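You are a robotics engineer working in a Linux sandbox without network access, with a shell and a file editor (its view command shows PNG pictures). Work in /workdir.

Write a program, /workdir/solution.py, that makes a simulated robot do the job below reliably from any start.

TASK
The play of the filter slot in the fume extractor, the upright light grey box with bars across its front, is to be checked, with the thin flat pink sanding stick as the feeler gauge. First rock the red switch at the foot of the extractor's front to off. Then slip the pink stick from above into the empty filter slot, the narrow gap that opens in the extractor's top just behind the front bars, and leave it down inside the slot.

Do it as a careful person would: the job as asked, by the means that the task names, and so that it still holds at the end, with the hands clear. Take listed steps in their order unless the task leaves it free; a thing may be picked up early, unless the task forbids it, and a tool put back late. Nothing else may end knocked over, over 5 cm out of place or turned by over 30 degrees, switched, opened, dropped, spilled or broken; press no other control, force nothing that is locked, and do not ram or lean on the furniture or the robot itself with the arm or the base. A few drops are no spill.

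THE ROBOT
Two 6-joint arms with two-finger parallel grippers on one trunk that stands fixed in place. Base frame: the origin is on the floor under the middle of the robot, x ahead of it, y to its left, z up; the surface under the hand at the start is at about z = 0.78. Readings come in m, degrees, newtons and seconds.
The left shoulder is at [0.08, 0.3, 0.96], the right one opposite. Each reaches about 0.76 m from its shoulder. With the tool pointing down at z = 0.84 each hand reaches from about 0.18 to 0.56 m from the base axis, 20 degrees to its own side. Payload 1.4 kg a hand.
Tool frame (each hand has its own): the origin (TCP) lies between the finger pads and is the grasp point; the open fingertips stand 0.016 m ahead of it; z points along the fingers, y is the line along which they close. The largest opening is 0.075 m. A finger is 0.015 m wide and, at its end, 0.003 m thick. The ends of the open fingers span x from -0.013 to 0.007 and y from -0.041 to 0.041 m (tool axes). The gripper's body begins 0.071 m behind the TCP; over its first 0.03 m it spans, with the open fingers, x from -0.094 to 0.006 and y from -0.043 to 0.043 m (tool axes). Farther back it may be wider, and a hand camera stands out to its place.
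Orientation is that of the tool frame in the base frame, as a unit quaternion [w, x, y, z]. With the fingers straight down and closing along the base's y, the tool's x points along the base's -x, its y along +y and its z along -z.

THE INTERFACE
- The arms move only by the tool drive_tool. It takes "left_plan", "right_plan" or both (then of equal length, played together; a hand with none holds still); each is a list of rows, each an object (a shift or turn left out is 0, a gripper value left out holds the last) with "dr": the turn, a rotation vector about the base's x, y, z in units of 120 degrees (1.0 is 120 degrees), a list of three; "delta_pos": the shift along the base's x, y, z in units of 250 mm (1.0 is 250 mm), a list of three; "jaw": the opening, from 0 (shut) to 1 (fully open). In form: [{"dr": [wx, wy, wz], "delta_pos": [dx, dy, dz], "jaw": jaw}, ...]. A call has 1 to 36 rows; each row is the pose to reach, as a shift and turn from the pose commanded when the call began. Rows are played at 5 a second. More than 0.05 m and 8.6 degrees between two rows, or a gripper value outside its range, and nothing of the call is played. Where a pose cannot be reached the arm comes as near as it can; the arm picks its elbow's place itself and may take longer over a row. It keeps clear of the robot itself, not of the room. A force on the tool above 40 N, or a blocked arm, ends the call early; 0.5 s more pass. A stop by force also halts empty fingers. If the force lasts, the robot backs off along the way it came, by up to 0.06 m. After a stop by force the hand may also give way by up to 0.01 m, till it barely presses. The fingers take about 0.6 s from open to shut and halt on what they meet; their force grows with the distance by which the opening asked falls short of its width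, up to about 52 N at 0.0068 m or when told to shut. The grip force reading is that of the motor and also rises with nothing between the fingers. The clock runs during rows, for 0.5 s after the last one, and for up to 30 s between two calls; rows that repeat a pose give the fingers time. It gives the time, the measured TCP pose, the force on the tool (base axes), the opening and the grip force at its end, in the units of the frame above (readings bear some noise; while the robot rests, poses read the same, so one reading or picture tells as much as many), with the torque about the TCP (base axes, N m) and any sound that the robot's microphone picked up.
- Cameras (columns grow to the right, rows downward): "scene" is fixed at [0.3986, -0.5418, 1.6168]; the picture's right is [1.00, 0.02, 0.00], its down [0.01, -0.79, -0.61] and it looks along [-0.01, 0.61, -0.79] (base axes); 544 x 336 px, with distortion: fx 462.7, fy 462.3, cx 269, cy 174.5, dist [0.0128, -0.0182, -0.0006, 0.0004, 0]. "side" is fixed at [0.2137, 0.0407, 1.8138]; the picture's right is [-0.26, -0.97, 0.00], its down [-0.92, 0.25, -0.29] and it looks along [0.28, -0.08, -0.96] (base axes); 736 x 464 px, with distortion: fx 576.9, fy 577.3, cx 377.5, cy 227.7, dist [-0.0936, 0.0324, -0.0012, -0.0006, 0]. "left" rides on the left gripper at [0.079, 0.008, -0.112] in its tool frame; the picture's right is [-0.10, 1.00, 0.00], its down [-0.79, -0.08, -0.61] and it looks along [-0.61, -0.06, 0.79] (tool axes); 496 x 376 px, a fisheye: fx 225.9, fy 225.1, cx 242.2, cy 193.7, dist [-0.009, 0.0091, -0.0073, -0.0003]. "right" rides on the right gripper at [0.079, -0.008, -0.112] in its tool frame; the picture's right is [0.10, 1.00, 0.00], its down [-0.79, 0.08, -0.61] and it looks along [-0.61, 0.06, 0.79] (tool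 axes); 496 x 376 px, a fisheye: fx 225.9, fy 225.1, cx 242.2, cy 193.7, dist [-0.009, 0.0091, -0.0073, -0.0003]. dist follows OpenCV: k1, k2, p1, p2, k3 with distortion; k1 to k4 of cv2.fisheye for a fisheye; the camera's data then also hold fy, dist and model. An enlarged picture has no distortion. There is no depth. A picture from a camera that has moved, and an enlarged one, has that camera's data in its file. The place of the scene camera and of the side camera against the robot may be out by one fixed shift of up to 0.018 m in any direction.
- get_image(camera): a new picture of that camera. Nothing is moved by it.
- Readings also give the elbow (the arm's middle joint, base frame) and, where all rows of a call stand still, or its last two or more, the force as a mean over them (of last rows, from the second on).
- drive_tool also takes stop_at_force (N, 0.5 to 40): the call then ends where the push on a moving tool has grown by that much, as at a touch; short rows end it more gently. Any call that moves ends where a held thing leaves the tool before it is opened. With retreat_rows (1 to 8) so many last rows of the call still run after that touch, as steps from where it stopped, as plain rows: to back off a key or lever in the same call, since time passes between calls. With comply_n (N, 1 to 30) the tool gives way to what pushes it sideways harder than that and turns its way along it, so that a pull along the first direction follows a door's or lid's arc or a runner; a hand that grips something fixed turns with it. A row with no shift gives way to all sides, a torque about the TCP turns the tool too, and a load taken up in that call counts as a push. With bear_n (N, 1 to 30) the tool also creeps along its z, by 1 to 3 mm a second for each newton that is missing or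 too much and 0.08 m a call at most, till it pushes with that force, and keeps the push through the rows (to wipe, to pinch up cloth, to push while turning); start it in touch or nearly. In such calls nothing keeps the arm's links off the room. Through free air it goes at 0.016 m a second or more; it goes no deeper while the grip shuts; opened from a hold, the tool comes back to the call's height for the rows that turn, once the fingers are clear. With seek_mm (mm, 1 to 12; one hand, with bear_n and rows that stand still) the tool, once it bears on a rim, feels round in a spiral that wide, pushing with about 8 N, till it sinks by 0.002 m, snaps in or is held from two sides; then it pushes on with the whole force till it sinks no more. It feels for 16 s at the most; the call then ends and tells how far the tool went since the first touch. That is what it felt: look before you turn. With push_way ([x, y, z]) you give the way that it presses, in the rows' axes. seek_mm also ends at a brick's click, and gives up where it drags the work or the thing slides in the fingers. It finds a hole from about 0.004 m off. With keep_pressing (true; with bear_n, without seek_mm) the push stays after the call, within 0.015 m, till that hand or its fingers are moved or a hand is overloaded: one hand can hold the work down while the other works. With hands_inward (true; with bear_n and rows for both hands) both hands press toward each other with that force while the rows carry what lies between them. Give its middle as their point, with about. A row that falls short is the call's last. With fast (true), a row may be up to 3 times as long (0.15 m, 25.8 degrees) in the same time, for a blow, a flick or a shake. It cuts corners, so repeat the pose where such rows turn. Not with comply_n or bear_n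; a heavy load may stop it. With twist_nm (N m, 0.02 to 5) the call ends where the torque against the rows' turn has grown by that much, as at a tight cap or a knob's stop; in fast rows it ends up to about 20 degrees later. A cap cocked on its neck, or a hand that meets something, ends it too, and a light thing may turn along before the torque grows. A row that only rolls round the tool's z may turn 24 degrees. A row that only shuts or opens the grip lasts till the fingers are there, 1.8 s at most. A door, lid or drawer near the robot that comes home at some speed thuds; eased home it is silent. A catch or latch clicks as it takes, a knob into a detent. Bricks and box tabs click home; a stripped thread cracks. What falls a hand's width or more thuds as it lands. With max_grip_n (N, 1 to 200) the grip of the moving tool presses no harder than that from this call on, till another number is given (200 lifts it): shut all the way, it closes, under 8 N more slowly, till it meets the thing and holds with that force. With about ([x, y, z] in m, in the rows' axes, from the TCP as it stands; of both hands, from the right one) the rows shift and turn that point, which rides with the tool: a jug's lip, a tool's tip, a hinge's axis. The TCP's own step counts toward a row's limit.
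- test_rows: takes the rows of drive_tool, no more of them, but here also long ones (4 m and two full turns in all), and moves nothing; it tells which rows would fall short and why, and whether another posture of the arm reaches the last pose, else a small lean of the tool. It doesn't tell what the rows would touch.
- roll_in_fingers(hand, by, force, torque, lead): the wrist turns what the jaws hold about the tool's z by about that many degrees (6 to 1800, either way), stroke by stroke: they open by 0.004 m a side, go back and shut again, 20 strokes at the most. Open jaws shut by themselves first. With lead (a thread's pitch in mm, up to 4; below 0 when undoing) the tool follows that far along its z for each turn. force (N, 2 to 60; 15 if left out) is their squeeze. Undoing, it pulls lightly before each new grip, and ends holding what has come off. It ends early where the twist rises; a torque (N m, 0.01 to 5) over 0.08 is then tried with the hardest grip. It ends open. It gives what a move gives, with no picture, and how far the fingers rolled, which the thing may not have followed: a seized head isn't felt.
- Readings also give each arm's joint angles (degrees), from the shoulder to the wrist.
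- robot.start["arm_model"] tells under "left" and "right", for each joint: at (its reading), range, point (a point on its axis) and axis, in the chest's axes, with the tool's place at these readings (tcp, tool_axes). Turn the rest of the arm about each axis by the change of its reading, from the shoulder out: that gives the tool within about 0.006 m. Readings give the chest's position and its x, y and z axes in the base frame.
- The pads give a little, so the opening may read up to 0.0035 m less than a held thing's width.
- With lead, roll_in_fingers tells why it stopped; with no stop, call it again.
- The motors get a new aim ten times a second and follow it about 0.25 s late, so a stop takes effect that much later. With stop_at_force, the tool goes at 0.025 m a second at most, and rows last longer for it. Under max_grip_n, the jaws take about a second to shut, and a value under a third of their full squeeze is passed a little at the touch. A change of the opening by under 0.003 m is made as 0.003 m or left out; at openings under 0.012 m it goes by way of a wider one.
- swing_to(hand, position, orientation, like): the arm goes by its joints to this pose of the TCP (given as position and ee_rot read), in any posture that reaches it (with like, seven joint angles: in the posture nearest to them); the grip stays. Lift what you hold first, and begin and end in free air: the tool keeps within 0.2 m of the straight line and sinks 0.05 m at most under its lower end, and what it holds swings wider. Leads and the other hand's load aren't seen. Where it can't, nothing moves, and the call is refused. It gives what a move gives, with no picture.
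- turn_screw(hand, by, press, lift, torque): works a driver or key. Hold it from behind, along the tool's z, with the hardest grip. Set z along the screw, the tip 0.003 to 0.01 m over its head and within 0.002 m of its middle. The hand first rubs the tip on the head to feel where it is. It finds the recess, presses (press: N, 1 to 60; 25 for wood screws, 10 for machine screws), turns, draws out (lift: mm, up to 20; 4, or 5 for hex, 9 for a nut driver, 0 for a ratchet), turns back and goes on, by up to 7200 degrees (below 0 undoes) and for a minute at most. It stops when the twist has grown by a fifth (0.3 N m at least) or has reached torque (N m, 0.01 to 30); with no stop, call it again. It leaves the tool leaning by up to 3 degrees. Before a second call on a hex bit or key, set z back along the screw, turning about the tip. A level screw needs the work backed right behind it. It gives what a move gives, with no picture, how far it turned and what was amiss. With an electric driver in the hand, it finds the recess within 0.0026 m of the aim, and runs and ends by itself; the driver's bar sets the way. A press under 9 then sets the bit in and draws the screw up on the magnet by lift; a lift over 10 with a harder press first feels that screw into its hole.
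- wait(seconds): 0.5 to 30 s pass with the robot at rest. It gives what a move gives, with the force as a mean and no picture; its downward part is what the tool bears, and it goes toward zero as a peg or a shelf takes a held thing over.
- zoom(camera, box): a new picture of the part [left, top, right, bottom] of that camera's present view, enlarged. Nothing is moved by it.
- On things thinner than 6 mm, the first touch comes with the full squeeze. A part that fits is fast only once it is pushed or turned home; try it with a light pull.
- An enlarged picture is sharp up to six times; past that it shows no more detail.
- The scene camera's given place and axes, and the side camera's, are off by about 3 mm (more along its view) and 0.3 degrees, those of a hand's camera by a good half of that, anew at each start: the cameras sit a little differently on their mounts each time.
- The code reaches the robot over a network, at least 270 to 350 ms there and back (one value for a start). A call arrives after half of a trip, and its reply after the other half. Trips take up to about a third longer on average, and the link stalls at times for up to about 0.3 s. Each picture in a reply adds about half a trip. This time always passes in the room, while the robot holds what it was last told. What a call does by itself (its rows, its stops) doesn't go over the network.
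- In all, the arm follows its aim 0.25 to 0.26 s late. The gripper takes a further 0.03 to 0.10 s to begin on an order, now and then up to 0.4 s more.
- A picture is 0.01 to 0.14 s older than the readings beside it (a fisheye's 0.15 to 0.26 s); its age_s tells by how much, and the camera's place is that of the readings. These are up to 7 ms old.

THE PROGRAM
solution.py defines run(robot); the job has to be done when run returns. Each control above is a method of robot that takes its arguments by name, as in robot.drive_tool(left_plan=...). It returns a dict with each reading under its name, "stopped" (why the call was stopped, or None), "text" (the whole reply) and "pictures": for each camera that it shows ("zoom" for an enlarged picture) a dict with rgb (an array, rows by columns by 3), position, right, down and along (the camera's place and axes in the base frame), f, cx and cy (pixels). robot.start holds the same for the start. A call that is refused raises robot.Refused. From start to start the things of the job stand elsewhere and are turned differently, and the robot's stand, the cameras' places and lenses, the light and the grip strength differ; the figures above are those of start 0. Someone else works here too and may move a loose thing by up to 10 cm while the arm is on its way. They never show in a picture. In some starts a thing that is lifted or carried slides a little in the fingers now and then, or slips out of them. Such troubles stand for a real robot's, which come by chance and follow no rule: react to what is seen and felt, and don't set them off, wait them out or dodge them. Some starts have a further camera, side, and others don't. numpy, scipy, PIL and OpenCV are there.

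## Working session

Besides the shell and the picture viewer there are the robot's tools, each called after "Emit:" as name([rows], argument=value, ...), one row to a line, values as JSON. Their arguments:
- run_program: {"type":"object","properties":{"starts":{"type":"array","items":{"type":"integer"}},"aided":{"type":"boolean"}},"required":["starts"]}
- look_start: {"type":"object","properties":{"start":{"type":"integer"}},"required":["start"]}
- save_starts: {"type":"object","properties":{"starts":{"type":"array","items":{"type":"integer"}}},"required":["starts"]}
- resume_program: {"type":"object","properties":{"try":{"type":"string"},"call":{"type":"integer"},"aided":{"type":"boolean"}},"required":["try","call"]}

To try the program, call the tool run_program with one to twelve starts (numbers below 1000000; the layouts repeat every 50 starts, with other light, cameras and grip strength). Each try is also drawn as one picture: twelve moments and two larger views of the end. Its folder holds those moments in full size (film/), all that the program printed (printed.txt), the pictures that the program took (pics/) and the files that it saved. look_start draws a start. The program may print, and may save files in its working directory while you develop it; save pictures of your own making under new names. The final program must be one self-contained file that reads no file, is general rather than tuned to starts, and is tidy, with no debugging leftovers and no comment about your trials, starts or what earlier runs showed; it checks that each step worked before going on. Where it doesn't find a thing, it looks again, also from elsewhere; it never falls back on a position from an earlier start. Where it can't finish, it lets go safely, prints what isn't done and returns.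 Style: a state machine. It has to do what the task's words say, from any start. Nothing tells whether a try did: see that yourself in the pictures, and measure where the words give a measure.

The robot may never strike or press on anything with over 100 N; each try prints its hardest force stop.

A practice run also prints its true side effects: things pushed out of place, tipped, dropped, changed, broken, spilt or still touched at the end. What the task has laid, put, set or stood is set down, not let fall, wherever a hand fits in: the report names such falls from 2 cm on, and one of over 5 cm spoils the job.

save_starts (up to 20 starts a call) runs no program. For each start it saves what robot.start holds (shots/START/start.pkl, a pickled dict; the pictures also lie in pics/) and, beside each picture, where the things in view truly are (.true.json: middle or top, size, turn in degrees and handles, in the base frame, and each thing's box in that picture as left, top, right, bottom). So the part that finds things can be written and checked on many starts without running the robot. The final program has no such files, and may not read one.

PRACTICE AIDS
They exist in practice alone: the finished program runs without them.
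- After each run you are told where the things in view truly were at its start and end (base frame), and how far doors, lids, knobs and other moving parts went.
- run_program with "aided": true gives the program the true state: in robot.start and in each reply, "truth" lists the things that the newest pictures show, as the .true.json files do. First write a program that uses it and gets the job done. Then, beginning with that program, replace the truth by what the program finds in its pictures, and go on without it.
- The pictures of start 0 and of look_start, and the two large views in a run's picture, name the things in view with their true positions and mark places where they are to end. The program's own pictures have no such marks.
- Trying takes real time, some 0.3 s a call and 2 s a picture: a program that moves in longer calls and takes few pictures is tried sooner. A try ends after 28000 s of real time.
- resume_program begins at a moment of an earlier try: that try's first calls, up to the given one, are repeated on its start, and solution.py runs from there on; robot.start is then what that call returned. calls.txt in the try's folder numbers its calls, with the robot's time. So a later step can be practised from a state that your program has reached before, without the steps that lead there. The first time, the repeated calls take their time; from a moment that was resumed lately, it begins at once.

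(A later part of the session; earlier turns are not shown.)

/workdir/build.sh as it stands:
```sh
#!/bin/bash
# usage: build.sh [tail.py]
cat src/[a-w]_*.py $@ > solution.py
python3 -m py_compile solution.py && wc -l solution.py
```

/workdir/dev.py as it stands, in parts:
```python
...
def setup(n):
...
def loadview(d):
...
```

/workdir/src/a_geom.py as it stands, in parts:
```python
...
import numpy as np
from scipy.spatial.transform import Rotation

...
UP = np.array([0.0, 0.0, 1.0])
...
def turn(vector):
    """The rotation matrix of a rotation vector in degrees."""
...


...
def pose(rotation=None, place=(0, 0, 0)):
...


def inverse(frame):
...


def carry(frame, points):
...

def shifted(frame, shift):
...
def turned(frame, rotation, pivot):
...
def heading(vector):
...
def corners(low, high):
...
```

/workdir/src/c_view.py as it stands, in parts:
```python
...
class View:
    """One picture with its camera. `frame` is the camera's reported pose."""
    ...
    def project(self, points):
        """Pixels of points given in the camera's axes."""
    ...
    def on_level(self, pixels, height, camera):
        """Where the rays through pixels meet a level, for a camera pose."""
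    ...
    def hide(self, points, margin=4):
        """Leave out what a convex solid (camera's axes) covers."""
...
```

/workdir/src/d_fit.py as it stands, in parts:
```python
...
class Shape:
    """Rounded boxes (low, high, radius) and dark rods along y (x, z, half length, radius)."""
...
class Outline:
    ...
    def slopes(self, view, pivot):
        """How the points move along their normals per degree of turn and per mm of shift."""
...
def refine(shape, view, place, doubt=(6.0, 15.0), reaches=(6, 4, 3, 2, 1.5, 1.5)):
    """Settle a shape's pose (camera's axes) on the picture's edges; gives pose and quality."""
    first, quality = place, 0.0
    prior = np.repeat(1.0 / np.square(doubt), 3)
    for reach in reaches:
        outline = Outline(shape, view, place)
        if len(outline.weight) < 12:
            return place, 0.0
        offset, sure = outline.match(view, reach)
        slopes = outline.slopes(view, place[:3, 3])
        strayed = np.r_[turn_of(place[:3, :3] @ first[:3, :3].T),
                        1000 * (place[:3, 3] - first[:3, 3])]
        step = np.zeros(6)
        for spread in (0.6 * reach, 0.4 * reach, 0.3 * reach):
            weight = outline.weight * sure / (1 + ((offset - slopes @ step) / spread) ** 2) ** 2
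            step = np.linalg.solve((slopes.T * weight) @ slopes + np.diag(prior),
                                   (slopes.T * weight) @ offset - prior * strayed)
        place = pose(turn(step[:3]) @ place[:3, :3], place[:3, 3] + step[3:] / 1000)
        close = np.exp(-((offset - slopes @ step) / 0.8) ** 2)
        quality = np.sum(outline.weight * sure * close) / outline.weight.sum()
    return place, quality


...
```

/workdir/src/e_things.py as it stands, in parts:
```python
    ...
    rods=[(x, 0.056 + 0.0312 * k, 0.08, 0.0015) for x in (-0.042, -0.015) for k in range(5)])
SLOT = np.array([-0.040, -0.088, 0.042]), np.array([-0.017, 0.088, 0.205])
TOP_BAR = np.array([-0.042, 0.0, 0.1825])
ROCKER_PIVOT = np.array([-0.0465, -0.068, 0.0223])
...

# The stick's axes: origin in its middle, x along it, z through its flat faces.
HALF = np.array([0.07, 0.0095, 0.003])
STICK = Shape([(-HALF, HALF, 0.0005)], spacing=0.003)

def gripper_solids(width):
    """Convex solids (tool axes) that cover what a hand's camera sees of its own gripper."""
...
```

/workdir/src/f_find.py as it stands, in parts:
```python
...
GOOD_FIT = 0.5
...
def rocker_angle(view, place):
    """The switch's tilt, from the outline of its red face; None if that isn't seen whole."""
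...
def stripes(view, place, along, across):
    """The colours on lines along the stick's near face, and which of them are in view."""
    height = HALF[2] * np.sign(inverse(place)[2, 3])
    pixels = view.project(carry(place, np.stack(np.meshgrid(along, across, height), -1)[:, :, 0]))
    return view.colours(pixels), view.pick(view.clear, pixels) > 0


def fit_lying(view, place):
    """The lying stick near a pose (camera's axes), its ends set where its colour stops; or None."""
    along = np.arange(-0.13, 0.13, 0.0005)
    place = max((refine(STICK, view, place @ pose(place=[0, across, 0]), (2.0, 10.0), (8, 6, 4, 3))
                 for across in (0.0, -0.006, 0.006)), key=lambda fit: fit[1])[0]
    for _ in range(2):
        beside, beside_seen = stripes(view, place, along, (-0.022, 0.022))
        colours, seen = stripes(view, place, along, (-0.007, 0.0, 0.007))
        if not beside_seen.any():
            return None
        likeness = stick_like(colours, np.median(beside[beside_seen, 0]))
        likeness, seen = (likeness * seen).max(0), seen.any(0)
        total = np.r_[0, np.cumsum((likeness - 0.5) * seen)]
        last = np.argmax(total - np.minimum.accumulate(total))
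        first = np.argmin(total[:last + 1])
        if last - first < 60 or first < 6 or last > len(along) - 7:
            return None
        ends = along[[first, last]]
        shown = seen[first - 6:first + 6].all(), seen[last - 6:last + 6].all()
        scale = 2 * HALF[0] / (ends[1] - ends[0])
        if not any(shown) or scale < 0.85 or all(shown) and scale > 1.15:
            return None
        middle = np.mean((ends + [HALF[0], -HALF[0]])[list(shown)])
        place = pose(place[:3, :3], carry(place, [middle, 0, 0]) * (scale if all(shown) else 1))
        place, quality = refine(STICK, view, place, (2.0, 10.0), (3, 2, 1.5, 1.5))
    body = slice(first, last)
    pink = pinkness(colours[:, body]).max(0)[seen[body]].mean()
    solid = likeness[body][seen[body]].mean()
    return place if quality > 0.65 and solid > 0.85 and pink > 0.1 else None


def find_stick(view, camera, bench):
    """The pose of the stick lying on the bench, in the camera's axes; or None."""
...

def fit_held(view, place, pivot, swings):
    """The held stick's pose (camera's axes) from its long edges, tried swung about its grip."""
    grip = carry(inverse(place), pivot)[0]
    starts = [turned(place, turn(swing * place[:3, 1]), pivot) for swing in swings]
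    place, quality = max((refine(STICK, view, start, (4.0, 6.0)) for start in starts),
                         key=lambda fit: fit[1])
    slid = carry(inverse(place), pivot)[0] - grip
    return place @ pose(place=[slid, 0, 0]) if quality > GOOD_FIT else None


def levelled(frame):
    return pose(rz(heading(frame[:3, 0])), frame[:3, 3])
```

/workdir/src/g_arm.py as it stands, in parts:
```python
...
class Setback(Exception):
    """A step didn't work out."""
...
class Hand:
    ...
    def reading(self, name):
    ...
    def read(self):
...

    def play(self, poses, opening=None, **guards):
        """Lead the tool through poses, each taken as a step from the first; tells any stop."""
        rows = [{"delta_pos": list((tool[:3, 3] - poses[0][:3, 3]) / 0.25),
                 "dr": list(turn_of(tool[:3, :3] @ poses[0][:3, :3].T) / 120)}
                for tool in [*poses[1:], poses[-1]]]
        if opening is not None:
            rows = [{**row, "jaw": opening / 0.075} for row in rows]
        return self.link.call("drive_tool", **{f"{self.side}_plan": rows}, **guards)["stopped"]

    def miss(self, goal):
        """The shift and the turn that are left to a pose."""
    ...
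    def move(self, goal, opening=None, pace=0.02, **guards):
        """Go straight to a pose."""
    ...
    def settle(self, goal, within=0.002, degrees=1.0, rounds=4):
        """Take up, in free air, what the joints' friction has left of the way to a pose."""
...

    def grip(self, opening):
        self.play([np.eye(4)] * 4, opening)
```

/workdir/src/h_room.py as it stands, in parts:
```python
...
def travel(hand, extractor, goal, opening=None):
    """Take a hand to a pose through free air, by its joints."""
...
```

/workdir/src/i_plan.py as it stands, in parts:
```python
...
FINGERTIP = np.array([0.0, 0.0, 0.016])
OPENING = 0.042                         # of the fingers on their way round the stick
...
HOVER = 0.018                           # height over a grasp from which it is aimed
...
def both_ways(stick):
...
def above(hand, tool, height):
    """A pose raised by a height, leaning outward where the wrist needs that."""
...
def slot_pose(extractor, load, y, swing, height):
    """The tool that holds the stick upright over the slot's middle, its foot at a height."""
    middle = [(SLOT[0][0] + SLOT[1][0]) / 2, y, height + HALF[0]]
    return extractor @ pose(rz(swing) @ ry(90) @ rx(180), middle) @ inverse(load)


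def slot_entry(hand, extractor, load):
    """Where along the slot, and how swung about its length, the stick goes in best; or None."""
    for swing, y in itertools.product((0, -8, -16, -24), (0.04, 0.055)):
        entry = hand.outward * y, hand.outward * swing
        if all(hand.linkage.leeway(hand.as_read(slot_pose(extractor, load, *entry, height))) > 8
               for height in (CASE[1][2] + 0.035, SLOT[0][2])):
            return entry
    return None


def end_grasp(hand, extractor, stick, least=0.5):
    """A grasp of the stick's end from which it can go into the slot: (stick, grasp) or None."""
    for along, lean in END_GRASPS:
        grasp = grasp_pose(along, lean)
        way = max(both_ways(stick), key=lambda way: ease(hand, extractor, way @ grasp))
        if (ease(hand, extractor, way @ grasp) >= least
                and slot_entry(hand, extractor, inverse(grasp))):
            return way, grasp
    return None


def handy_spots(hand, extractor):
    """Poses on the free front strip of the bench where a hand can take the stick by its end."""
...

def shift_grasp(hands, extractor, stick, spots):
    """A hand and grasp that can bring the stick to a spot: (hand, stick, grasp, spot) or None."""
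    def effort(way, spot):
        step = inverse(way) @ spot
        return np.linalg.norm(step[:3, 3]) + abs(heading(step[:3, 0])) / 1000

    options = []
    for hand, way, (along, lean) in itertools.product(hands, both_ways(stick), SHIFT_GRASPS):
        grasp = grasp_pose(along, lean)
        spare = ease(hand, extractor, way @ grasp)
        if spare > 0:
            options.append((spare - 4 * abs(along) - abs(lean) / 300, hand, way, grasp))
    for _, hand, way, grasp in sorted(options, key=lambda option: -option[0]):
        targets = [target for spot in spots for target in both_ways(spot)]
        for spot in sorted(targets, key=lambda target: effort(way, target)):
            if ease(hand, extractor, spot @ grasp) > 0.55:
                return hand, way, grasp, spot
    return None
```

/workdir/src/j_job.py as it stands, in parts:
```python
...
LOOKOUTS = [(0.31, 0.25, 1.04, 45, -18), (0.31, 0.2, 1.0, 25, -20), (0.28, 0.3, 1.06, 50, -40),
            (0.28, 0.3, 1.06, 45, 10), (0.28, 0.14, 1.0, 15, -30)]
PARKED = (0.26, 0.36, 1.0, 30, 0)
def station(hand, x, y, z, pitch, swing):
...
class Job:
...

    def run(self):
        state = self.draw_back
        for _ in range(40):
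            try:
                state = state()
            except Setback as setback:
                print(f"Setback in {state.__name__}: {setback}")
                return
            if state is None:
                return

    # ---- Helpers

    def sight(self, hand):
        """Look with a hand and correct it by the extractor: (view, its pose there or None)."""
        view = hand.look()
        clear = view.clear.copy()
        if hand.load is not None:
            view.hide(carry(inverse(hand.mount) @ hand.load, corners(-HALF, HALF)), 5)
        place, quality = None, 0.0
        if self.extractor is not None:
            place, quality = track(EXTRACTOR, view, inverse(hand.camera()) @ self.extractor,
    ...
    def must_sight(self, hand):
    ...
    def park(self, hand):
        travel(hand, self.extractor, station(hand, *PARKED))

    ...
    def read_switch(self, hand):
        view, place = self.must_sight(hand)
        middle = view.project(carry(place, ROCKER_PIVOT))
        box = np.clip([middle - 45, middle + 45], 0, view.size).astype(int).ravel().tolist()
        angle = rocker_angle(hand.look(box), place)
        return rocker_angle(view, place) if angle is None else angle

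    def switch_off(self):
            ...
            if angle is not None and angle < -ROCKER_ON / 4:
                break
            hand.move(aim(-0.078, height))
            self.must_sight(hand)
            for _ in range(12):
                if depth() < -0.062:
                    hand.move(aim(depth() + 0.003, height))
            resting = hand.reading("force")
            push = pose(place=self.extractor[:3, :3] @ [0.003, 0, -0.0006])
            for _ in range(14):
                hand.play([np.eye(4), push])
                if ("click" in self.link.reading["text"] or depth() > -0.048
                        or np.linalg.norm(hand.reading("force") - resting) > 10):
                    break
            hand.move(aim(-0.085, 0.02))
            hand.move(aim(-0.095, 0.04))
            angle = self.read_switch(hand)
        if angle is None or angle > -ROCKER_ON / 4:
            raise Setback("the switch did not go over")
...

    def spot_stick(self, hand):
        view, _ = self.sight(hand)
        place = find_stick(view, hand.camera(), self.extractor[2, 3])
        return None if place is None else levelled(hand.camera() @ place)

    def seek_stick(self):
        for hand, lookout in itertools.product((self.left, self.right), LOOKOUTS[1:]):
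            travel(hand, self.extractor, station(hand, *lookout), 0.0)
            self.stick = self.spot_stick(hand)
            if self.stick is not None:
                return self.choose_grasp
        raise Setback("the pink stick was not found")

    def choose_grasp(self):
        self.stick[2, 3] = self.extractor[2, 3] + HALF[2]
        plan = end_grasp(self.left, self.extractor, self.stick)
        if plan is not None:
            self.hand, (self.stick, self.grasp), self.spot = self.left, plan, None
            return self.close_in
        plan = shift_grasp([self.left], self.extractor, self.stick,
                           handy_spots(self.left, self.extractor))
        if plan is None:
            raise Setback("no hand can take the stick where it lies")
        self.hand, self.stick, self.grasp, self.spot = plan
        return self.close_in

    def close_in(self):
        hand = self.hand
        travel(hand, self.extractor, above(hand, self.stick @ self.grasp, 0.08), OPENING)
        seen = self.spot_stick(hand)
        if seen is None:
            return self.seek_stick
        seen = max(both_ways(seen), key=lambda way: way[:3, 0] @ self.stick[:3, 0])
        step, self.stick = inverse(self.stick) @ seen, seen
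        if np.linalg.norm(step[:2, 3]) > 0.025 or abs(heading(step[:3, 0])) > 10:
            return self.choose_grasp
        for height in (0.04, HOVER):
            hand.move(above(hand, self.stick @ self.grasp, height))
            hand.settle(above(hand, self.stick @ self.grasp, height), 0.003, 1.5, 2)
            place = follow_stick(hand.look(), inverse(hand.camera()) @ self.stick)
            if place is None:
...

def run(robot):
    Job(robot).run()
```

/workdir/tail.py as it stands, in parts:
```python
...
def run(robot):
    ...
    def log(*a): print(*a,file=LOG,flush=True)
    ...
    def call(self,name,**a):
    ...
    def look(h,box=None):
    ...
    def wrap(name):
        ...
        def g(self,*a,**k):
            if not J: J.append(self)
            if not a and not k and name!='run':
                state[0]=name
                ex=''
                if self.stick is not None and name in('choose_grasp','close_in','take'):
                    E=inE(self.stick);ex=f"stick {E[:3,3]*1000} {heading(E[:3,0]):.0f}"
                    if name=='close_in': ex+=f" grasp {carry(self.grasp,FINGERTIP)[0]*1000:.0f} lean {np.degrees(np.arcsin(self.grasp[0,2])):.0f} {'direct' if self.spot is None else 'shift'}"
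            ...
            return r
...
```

View /workdir/v/a.png

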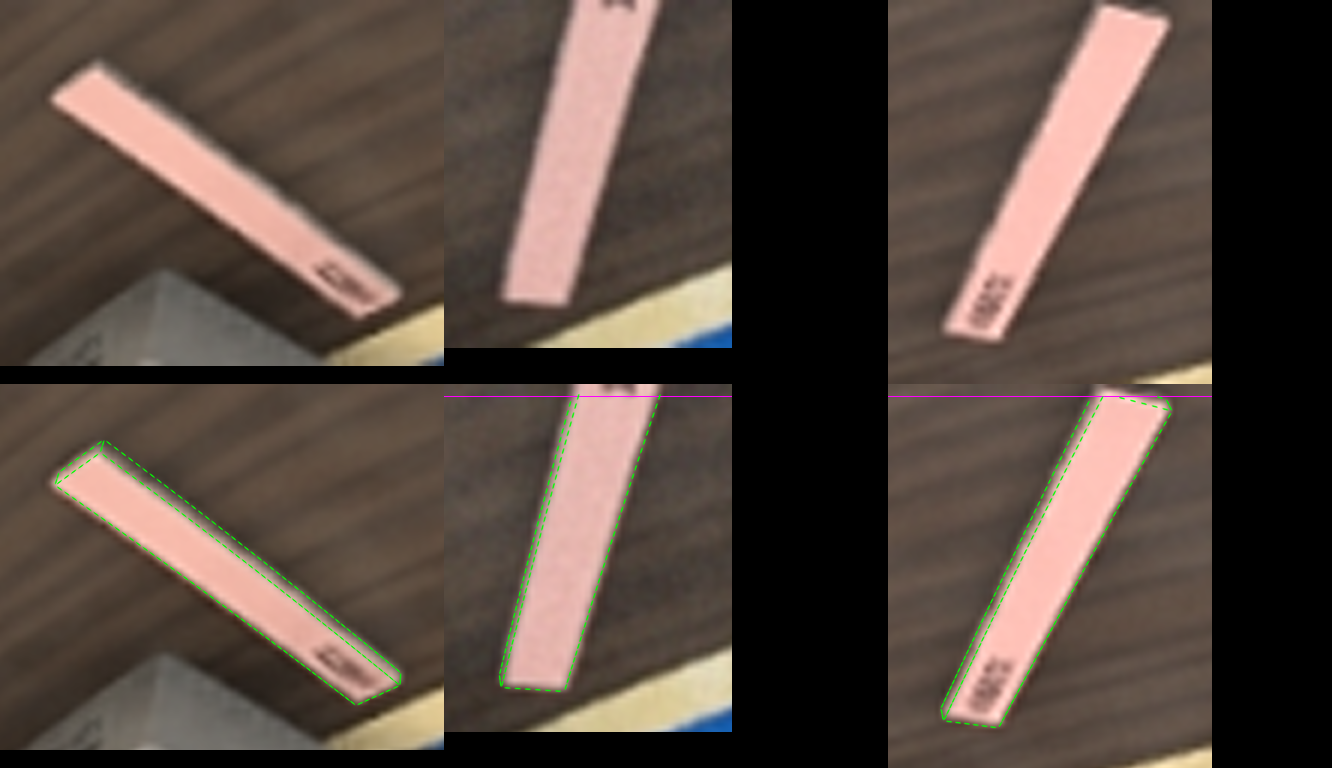

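```bash
cd /workdir; python3 - <<'E'
s=open('/workdir/src/d_fit.py').read()
s=s.replace('''    """Settle a shape's pose (camera's axes) on the picture's edges; gives pose and quality."""
    first, quality = place, 0.0
    prior = np.repeat(1.0 / np.square(doubt), 3)
''','''    """Settle a shape's pose (camera's axes) on the picture's edges; gives pose and quality.

    `doubt` holds the degrees and the mm by which the pose may be off, each as one number or
    as three for the shape's axes.
    """
    first, quality = place, 0.0
    prior = block_diag(*((first[:3, :3] / np.square(part)) @ first[:3, :3].T for part in doubt))
''')
s=s.replace('''@ slopes + np.diag(prior),
                                   (slopes.T * weight) @ offset - prior * strayed)''','''@ slopes + prior,
                                   (slopes.T * weight) @ offset - prior @ strayed)''')
open('/workdir/src/d_fit.py','w').write(s)
s=open('/workdir/src/a_geom.py').read()
s=s.replace('from scipy.spatial','from scipy.linalg import block_diag\nfrom scipy.spatial')
open('/workdir/src/a_geom.py','w').write(s)
s=open('/workdir/src/e_things.py').read()
s=s.replace('''STICK = Shape([(-HALF, HALF, 0.0005)], spacing=0.003)''','''STICK = Shape([(HALF * [-1, -1, 0.8], HALF, 0.0002)], spacing=0.003)    # its upper pink face''')
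s=s.replace("along it, z through its flat faces.","along it, z up as it lies.")
open('/workdir/src/e_things.py','w').write(s)
s=open('/workdir/src/f_find.py').read()
s=s.replace('''    along = np.arange(-0.13, 0.13, 0.0005)
    place = max((refine(STICK, view, place @ pose(place=[0, across, 0]), (2.0, 10.0), (8, 6, 4, 3))''','''    along, doubt = np.arange(-0.13, 0.13, 0.0005), ((0.2, 0.7, 4.0), (10.0, 10.0, 6.0))
    place = max((refine(STICK, view, place @ pose(place=[0, across, 0]), doubt, (8, 6, 4, 3))''')
s=s.replace("refine(STICK, view, place, (2.0, 10.0), (3, 2, 1.5, 1.5))","refine(STICK, view, place, doubt, (3, 2, 1.5, 1.5))")
s=s.replace('''    """The colours on lines along the stick's near face, and which of them are in view."""
    height = HALF[2] * np.sign(inverse(place)[2, 3])
    pixels = view.project(carry(place, np.stack(np.meshgrid(along, across, height), -1)[:, :, 0]))
''','''    """The colours on lines along the stick's face, and which of them are in view."""
    pixels = view.project(carry(place, np.stack(np.meshgrid(along, across, HALF[2]), -1)[:, :, 0]))
''')
s=s.replace("refine(STICK, view, start, (4.0, 6.0))","refine(STICK, view, start, ((0.5, 5.0, 2.0), 6.0))")
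open('/workdir/src/f_find.py','w').write(s)
E
python3 t6.py | sed 's/np.float64//g;s/array//g'
cat > t8.py <<'E'
from dev import *
import sys
def trace(f,*a):
    def tr(fr,ev,arg):
        if fr.f_code.co_name!='fit_lying': return None
        def loc(fr,ev,arg):
            if ev=='return':
                L=fr.f_locals;print('   line',fr.f_lineno,arg is not None,{k:np.round(L[k],3) for k in('first','last','ends','shown','scale','quality','pink','solid') if k in L})
            return loc
        return loc
    sys.settrace(tr);r=f(*a);sys.settrace(None);return r
if __name__=='__main__':
  for run,k in (('009_start1',7),('009_start20',15)):
    d=pickle.load(open(f'runs/{run}/views.pkl','rb'))[k];print(run,k);trace(find_stick,loadview(d),d['cam'],d['TE'][2,3])
  for s in (6,13,16,19,22):
    L,R,TE,S=setup(s);V=View(L.link.reading['pictures']['left'])
    for P in gripper_solids(.075):V.hide(carry(inverse(L.mount),P),3)
    print(s);trace(find_stick,V,V.frame,.78)
E
python3 t8.py | sed 's/np.float[0-9]*//g;s/array//g;s/np.int64//g'
```

```text
9 left survey (([-5.4,  5.9,  5.8]), (0.9), (0.6))
9 right survey (([  6.6,  20.4, -19.6]), (1.0), (0.4))
9 right mid None
14 left survey (([-6. ,  2.6,  5.2]), (0.8), (0.0))
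14 right survey (([ 16.9,  57.5, -34.3]), (0.5), (0.2))
14 right mid None
20 left survey (([-3.6,  0.7,  2.1]), (0.4), (0.5))
20 right survey None
20 right mid None
009_start1 7 [-75.7475 298.831   12.5416]
009_start1 8 [-53.8234 312.414    4.7359]
009_start1 9 [-54.2526 312.0506   2.5176]
009_start20 7 [-68.0666 295.       4.727 ]
009_start20 8 [-70.2843 287.9059   9.7689]
009_start20 9 [-71.04   285.9382  10.7216]
009_start20 10 [-71.1121 285.9349   9.9831]
009_start20 13 [-47.8574 283.8228   5.38  ]
009_start20 14 [-47.2377 282.4369   5.1543]
009_start20 15 None
0 (([-10.3,   4.2,  -9.1]), (-0.9), (0.1)) 0.72 | 1 (([ 5.8, -1.2,  2.5]), (3.9), (0.3)) 1.0
2 (([-7.9,  0.2, -0.9]), (-2.7), (0.8)) 0.87 | 3 None 0.13
4 (([ 4. ,  1.8, -9.7]), (2.2), (0.0)) 0.82 | 5 (([-1.4, -3.6,  2.4]), (2.0), (0.1)) 1.0
6 None 0.76 | 7 (([-6.2, -3.5,  1.7]), (0.5), (0.7)) 1.0
8 (([-1.3,  7.7,  8.2]), (0.2), (0.2)) 0.82 | 9 (([-3.9,  4.6, -0.2]), (-4.1), (0.2)) 1.0
10 (([-2.7,  1.8, -4.4]), (-4.0), (0.1)) 0.87 | 11 None 0.85
12 (([-3.6, 14.4,  4. ]), (-4.4), (0.1)) 0.77 | 13 None 0.7
14 (([ 7.5,  3.9, -2.6]), (3.3), (0.6)) 1.0 | 15 None 0.4
16 (([-20.7,  15.4,   2. ]), (-1.4), (1.6)) 1.0 | 17 (([-8.4, 16.7, 12.4]), (-0.7), (0.1)) 0.8
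18 None 0.48 | 19 (([ -0.9,  -0.7, -16.4]), (3.0), (0.1)) 0.65
20 None 0.08 | 21 (([-0.5,  4.4,  5.2]), (0.5), (0.5)) 1.0
22 (([-10. ,  -2.4,  -2.9]), (1.2), (0.4)) 0.93 | 23 (([-2.8,  0.2, -8.4]), (-3.6), (0.3)) 0.6
24 (([-20. ,   6.5,  -4.4]), (-4.9), (1.2)) 1.0 | 25 (([-0.7,  2.9, -7.2]), (-4.4), (1.0)) 0.92
26 (([6.1, 3. , 8.4]), (4.0), (1.6)) 1.0 | 27 (([ 4. , 11.6,  8.8]), (-1.7), (0.3)) 1.0
28 (([ 1.1,  9. , 16.7]), (1.3), (0.1)) 0.76 | 29 (([-1. ,  8. , -2.4]), (-0.6), (0.5)) 1.0
009_start1 7Traceback (most recent call last):
  File "/workdir/t8.py", line 14, in <module>
    d=pickle.load(open(f'runs/{run}/views.pkl','rb'))[k];print(run,k);trace(find_stick,loadview(d),d['cam'],d['TE'][2,3])
                                                                      ~~~~~^^^^^^^^^^^^^^^^^^^^^^^^^^^^^^^^^^^^^^^^^^^^^^
  File "/workdir/t8.py", line 11, in trace
    sys.settrace(tr);r=f(*a);sys.settrace(None);return r
                       ~^^^^
  File "<string>", line 555, in find_stick
  File "<string>", line 549, in fit_lying
  File "/workdir/t8.py", line 8, in loc
    L=fr.f_locals;print('   line',fr.f_lineno,arg is not None,{k:np.round(L[k],3) for k in('first','last','ends','shown','scale','quality','pink','solid') if k in L})
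                                                                 ~~~~~~~~^^^^^^^^
    return _wrapfunc(a, 'round', decimals=decimals, out=out)
    return _wrapit(obj, method, *args, **kwds)
    result = getattr(arr, method)(*args, **kwds)
numpy._core._exceptions._UFuncOutputCastingError: Cannot cast ufunc 'multiply' output from dtype('float64') to dtype('bool') with casting rule 'same_kind'
```

```bash
cd /workdir; sed -i 's/np.round(L\[k\],3)/np.round(np.array(L[k],float),3).tolist()/; s/for s in (6,13,16,19,22)/for s in (6,11,13)/' t8.py; python3 t8.py
```

```text
009_start1 7
   line 549 True {'first': 119.0, 'last': 402.0, 'ends': [-0.07, 0.071], 'shown': [1.0, 1.0], 'scale': 0.989, 'quality': 0.95, 'pink': 1.0, 'solid': 0.998}
009_start20 15
   line 537 False {'first': 0.0, 'last': 400.0}
   line 537 False {'first': 0.0, 'last': 251.0}
   line 537 False {'first': 0.0, 'last': 520.0}
6
   line 537 False {'first': 0.0, 'last': 378.0}
   line 537 False {'first': 105.0, 'last': 518.0}
   line 537 False {'first': 0.0, 'last': 236.0}
11
   line 537 False {'first': 0.0, 'last': 403.0, 'ends': [-0.073, 0.072], 'shown': [0.0, 1.0], 'scale': 0.969, 'quality': 0.983}
   line 549 False {'first': 120.0, 'last': 404.0, 'ends': [-0.07, 0.072], 'shown': [1.0, 1.0], 'scale': 0.986, 'quality': 0.55, 'pink': 0.941, 'solid': 0.929}
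   line 542 False {'first': 209.0, 'last': 274.0, 'ends': [-0.025, 0.007], 'shown': [1.0, 1.0], 'scale': 4.308}
13
   line 537 False {'first': 0.0, 'last': 404.0}
   line 537 False {'first': 0.0, 'last': 256.0}
```

```bash
cd /workdir; python3 - <<'E'
s=open('/workdir/src/f_find.py').read()
s=s.replace("np.cumsum((likeness - 0.5) * seen)]","np.cumsum(np.where(seen, likeness - 0.5, -0.001))]")
s=s.replace("quality > 0.65 and solid","quality > 0.6 and solid")
a=s.index('def fit_held(');b=s.index('def levelled')
s=s[:a]+'''def fit_held(view, place, pivot, swings=(0,)):
    """The held stick's pose (camera's axes), tried swung about its grip; or None."""
    starts = [turned(place, turn(swing * place[:3, 1]), pivot) for swing in swings]
    place, quality = max((refine(STICK, view, start, ((0.5, 5.0, 2.0), 6.0)) for start in starts),
                         key=lambda fit: fit[1])
    return place if quality > GOOD_FIT else None


'''+s[b:]
open('/workdir/src/f_find.py','w').write(s)

s=open('/workdir/src/g_arm.py').read()
s=s.replace('''        return self.link.call("drive_tool", **{f"{self.side}_plan": rows}, **guards)["stopped"]
''','''        reply = self.link.call("drive_tool", **{f"{self.side}_plan": rows}, **guards)
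        if self.load is not None and self.reading("width") < 0.003:
            self.load = None
            raise Setback("the stick slipped from the fingers")
        return reply["stopped"]

    def step(self, shift, opening=None, rows=1):
        """Shift the tool from where it was last told to be."""
        self.play([pose(place=k * shift) for k in np.linspace(0, 1, rows + 1)], opening)
''')
s=s.replace('''
    def grip(self, opening):
        self.play([np.eye(4)] * 4, opening)
''','')
s=s.replace('''    def play(self, poses''','''    def look_closer(self, view, points, margin):
        """An enlarged picture of the part of a view round points (camera's axes)."""
        pixels = view.project(points)
        box = np.clip([pixels.min(0) - margin, pixels.max(0) + margin], 0, view.size)
        return self.look(box.astype(int).ravel().tolist())

    def play(self, poses''')
open('/workdir/src/g_arm.py','w').write(s)
s=open('/workdir/src/i_plan.py').read()
s=s.replace("(0.04, 0.055)","(0.04, 0.05)").replace("CASE[1][2] + 0.035","CASE[1][2] + 0.04")
open('/workdir/src/i_plan.py','w').write(s)
s=open('/workdir/src/e_things.py').read()
s=s.replace("0.042]), np.array([-0.017","0.044]), np.array([-0.017")
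open('/workdir/src/e_things.py','w').write(s)

s=open('/workdir/src/j_job.py').read()
a=s.index('    def run(self):');b=s.index('    # ---- Helpers')
s=s[:a]+'''    def run(self):
        state, setbacks = self.draw_back, 0
        for _ in range(80):
            try:
                state = state()
            except Setback as setback:
                print(f"Setback in {state.__name__}: {setback}.")
                setbacks += 1
                state = self.recover if setbacks < 5 else None
            if state is None:
                return

    def recover(self):
        for hand in (self.left, self.right):
            if hand.load is None:
                hand.step(0.04 * UP - 0.02 * self.extractor[:3, 0], OPENING, 4)
        if self.hand.load is not None:
            return None
        return self.seek_stick if self.switched_off else self.seek_extractor

'''+s[b:]
s=s.replace('''        middle = view.project(carry(place, ROCKER_PIVOT))
        box = np.clip([middle - 45, middle + 45], 0, view.size).astype(int).ravel().tolist()
        angle = rocker_angle(hand.look(box), place)''','''        angle = rocker_angle(hand.look_closer(view, carry(place, [ROCKER_PIVOT]), 45), place)''')
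s=s.replace('''            push = pose(place=self.extractor[:3, :3] @ [0.003, 0, -0.0006])
            for _ in range(14):
                hand.play([np.eye(4), push])''','''            for _ in range(14):
                hand.step(self.extractor[:3, :3] @ [0.003, 0, -0.0006])''')
a=s.index('    def spot_stick(');b=s.index('def run(robot):')
s=s[:a]+'''    def spot_stick(self, hand):
        """Look with a hand for the stick on the bench: its pose, or None."""
        view, _ = self.sight(hand)
        camera, level = hand.camera(), self.extractor[2, 3] + HALF[2]
        place = find_stick(view, camera, self.extractor[2, 3])
        if place is None:
            return None
        middle = view.on_level(view.project(place[:3, 3]), level, camera)[0]
        return levelled(pose((camera @ place)[:3, :3], middle))

    def seek_stick(self):
        for hand in (self.left, self.right):
            for lookout in LOOKOUTS[1:]:
                travel(hand, self.extractor, station(hand, *lookout), 0.0)
                self.stick = self.spot_stick(hand)
                if self.stick is not None:
                    return self.choose_grasp
            self.park(hand)
        raise Setback("the pink stick was not found")

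    def choose_grasp(self):
        for hand in (self.left, self.right):
            plan = (end_grasp(hand, self.extractor, self.stick)
                    or shift_grasp(hand, self.extractor, self.stick))
            if plan is not None:
                self.hand, (self.stick, self.grasp, self.spot) = hand, plan
                self.park(self.right if hand is self.left else self.left)
                return self.close_in
        raise Setback("no hand can take the stick where it lies")

    def close_in(self):
        hand = self.hand
        travel(hand, self.extractor, above(hand, self.stick @ self.grasp, 0.08), OPENING)
        seen = self.spot_stick(hand)
        if seen is None:
            return self.seek_stick
        seen = max(both_ways(seen), key=lambda way: way[:3, 0] @ self.stick[:3, 0])
        step, self.stick = inverse(self.stick) @ seen, seen
        if np.linalg.norm(step[:2, 3]) > 0.025 or abs(heading(step[:3, 0])) > 10:
            return self.choose_grasp
        for height in (0.045, HOVER):
            hand.settle(above(hand, self.stick @ self.grasp, height), 0.004, 1.5, 3)
            place = fit_lying(hand.look(), inverse(hand.camera()) @ self.stick)
            if place is None:
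                raise Setback("the stick is no longer under the hand")
            hand.offset[2] += self.stick[2, 3] - (hand.camera() @ place)[2, 3]
            self.stick = levelled(hand.camera() @ place)
        return self.take

    def touch_down(self, hand, goal):
        """Lower a hand onto the bench, and take the height that it finds as the bench's."""
        hand.settle(shifted(goal, 0.014 * UP), 0.002, 1.0, 3)
        for _ in range(5):
            before = hand.pose()[2, 3]
            hand.move(shifted(goal, -0.01 * UP), pace=0.004, stop_at_force=5)
            rest = hand.miss(goal)[0][2]
            if rest > -0.002 or rest > -0.012 and before - hand.pose()[2, 3] < 0.001:
                hand.offset[2] += rest
                return
        raise Setback("the hand did not get down to the bench")

    def take(self):
        hand = self.hand
        self.touch_down(hand, self.stick @ self.grasp)
        hand.step(-0.003 * UP, 0.0, 3)
        if not 0.012 < hand.reading("width") < 0.023:
            raise Setback("the fingers missed the stick")
        hand.load = inverse(self.grasp)
        hand.move(above(hand, hand.pose(), 0.04), pace=0.01)
        self.see_load(hand, hand.look())
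        return self.bring_to_slot if self.spot is None else self.lay_handy

    def see_load(self, hand, view, ends=True):
        """Measure how the stick sits in the fingers; without `ends`, only how it is swung."""
        pivot = carry(inverse(hand.mount), FINGERTIP)
        place = fit_held(view, inverse(hand.mount) @ hand.load, pivot, range(-24, 25, 8))
        if place is None:
            raise Setback("the stick is not where the fingers took it")
        closer = hand.look_closer(view, carry(place, corners(-HALF, HALF)), 25)
        finer = fit_held(closer, place, pivot)
        load = hand.mount @ (place if finer is None else finer)
        if not ends:
            slid = carry(inverse(load), FINGERTIP) - carry(inverse(hand.load), FINGERTIP)
            load = load @ pose(place=[slid[0], 0, 0])
        hand.load = load

    def lay_handy(self):
        hand = self.hand
        goal = self.spot @ self.grasp
        travel(hand, self.extractor, above(hand, goal, 0.04))
        self.touch_down(hand, goal)
        hand.load = None
        hand.step(0 * UP, OPENING, 3)
        hand.move(above(hand, hand.pose(), 0.06))
        self.stick = self.spot
        return self.choose_grasp

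    # ---- Putting it into the slot

    def over_slot(self, height, back=0.0):
        tool = slot_pose(self.extractor, self.hand.load, *self.entry, height)
        return shifted(tool, -back * self.extractor[:3, 0])

    def foot(self):
        """The held stick's lower end, in the extractor's axes."""
        return carry(inverse(self.extractor) @ self.hand.pose() @ self.hand.load, [HALF[0], 0, 0])

    def bring_to_slot(self):
        hand = self.hand
        self.entry = slot_entry(hand, self.extractor, hand.load)
        travel(hand, self.extractor, self.over_slot(0.09, 0.08))
        self.see_load(hand, self.must_sight(hand)[0], ends=False)
        hand.settle(self.over_slot(0.11, 0.06), 0.005)
        self.must_sight(hand)
        hand.settle(self.over_slot(0.245, 0.06), 0.008, 2.0)
        self.see_load(hand, hand.look())
        hand.move(self.over_slot(0.245))
        return self.lower

    def sink(self, height):
        """Lower the upright stick in short steps that keep it on the slot's middle."""
        for _ in range(12):
            shift, twist = self.hand.miss(self.over_slot(self.foot()[2]))
            astray = abs(self.foot()[0] - SLOT_MIDDLE) > 0.003 or np.linalg.norm(twist) > 1.5
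            if self.foot()[2] < height + 0.002 and not astray:
                return
            drop = 0.001 if astray else 0.009
            if self.hand.move(self.over_slot(max(height, self.foot()[2] - drop))):
                break
        raise Setback("the stick does not go down freely")

    def lower(self):
        hand = self.hand
        self.sink(0.218)
        self.see_load(hand, hand.look())
        self.sink(0.218)
        for height in (0.192, 0.165, 0.125, 0.08):
            self.sink(height)
            self.see_load(hand, self.sight(hand)[0], ends=False)
        for _ in range(8):
            gap = carry(inverse(hand.pose()) @ self.extractor, TOP_BAR + [0, self.entry[0], 0])[0]
            if gap < 0.009:
                break
            hand.move(self.over_slot(self.foot()[2] - min(gap - 0.007, 0.007)))
        self.sight(hand)
        return self.let_go

    def let_go(self):
        hand = self.hand
        hand.load = None
        hand.step(0 * UP, 0.034, 3)
        clear = shifted(hand.pose(), 0.03 * UP)
        hand.move(clear, pace=0.006)
        hand.settle(clear, 0.012, 3.0)
        hand.move(shifted(clear, -0.08 * self.extractor[:3, 0]))
        self.sight(hand)
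        self.park(hand)
        return None


'''+s[b:]
s=s.replace('''        travel(hand, self.extractor, station(hand, *PARKED))''','''        if np.linalg.norm(hand.miss(station(hand, *PARKED))[0]) > 0.04:
            travel(hand, self.extractor, station(hand, *PARKED))''')
open('/workdir/src/j_job.py','w').write(s)

s=open('/workdir/src/i_plan.py').read()
s=s.replace("    middle = [(SLOT[0][0] + SLOT[1][0]) / 2, y, height + HALF[0]]","    middle = [SLOT_MIDDLE, y, height + HALF[0]]")
s=s.replace('''def end_grasp(hand, extractor, stick, least=0.5):
    """A grasp of the stick's end from which it can go into the slot: (stick, grasp) or None."""''','''def end_grasp(hand, extractor, stick):
    """A grasp of the stick's end that suits the slot: (stick, grasp, None), or None."""''')
s=s.replace(">= least",">= 0.5").replace("            return way, grasp\n","            return way, grasp, None\n")
s=s.replace('''def shift_grasp(hands, extractor, stick, spots):
    """A hand and grasp that can bring the stick to a spot: (hand, stick, grasp, spot) or None."""''','''def shift_grasp(hand, extractor, stick):
    """A grasp that can bring the stick to a handy spot: (stick, grasp, spot), or None."""''')
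s=s.replace("for hand, way, (along, lean) in itertools.product(hands, both_ways","for way, (along, lean) in itertools.product(both_ways")
s=s.replace("/ 300, hand, way, grasp))","/ 300, way, grasp))")
s=s.replace('''    for _, hand, way, grasp in sorted(options, key=lambda option: -option[0]):
        targets = [target for spot in spots for target in both_ways(spot)]
''','''    targets = [target for spot in handy_spots(hand, extractor) for target in both_ways(spot)]
    for _, way, grasp in sorted(options, key=lambda option: -option[0]):
''').replace("return hand, way, grasp, spot","return way, grasp, spot")
open('/workdir/src/i_plan.py','w').write(s)
s=open('/workdir/src/e_things.py').read()
s=s.replace("TOP_BAR =","SLOT_MIDDLE = (SLOT[0][0] + SLOT[1][0]) / 2\nTOP_BAR =")
open('/workdir/src/e_things.py','w').write(s)
s=open('/workdir/tail.py').read()
s=s.replace("if not a and not k and name!='run':","if not a and not k and name not in('run','foot'):")
open('/workdir/tail.py','w').write(s)
E
python3 t6.py | grep -c None; python3 t6.py | grep 009_start20; ./build.sh tail.py
cat > summ.py <<'E'
import sys,glob,re
for d in sorted(glob.glob(f'/workdir/runs/{sys.argv[1]}_start*'),key=lambda d:int(d.split('start')[1])):
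    L=open(d+'/log.txt').read().split('\n');o=[]
    for l in L:
        if l.startswith('== close_in'): o.append('in['+l.split('grasp')[1].replace(' lean ',',').strip()+']')
        elif l.startswith('==') and l.split()[1] not in('draw_back','choose_grasp','seek_extractor'): o.append(l.split()[1].replace('bring_to_slot','bring').replace('switch_off','sw').replace('seek_stick','seek'))
        elif 'rocker' in l: o.append(l.split()[-1])
        elif l.startswith('!!'):
            m='!'+' '.join(l.split()[3:])
            if o[-1]!=m:o.append(m)
        elif 'Error' in l or l.startswith('cpu'): o.append(l)
        if 'heard' in l: o.append('<'+l.split('heard:')[1].strip()+'>')
    print(d.split('/')[-1],' '.join(o))
E
```

```text
5
009_start20 7 [-68.0666 295.       4.727 ]
009_start20 8 [-70.2843 287.9059   9.7689]
009_start20 9 [-71.04   285.9382  10.7216]
009_start20 10 [-71.1121 285.9349   9.9831]
009_start20 13 [-47.8574 283.8228   5.38  ]
009_start20 14 [-47.2377 282.4369   5.1543]
009_start20 15 [-47.3934 280.6865   4.985 ]
1295 solution.py
```

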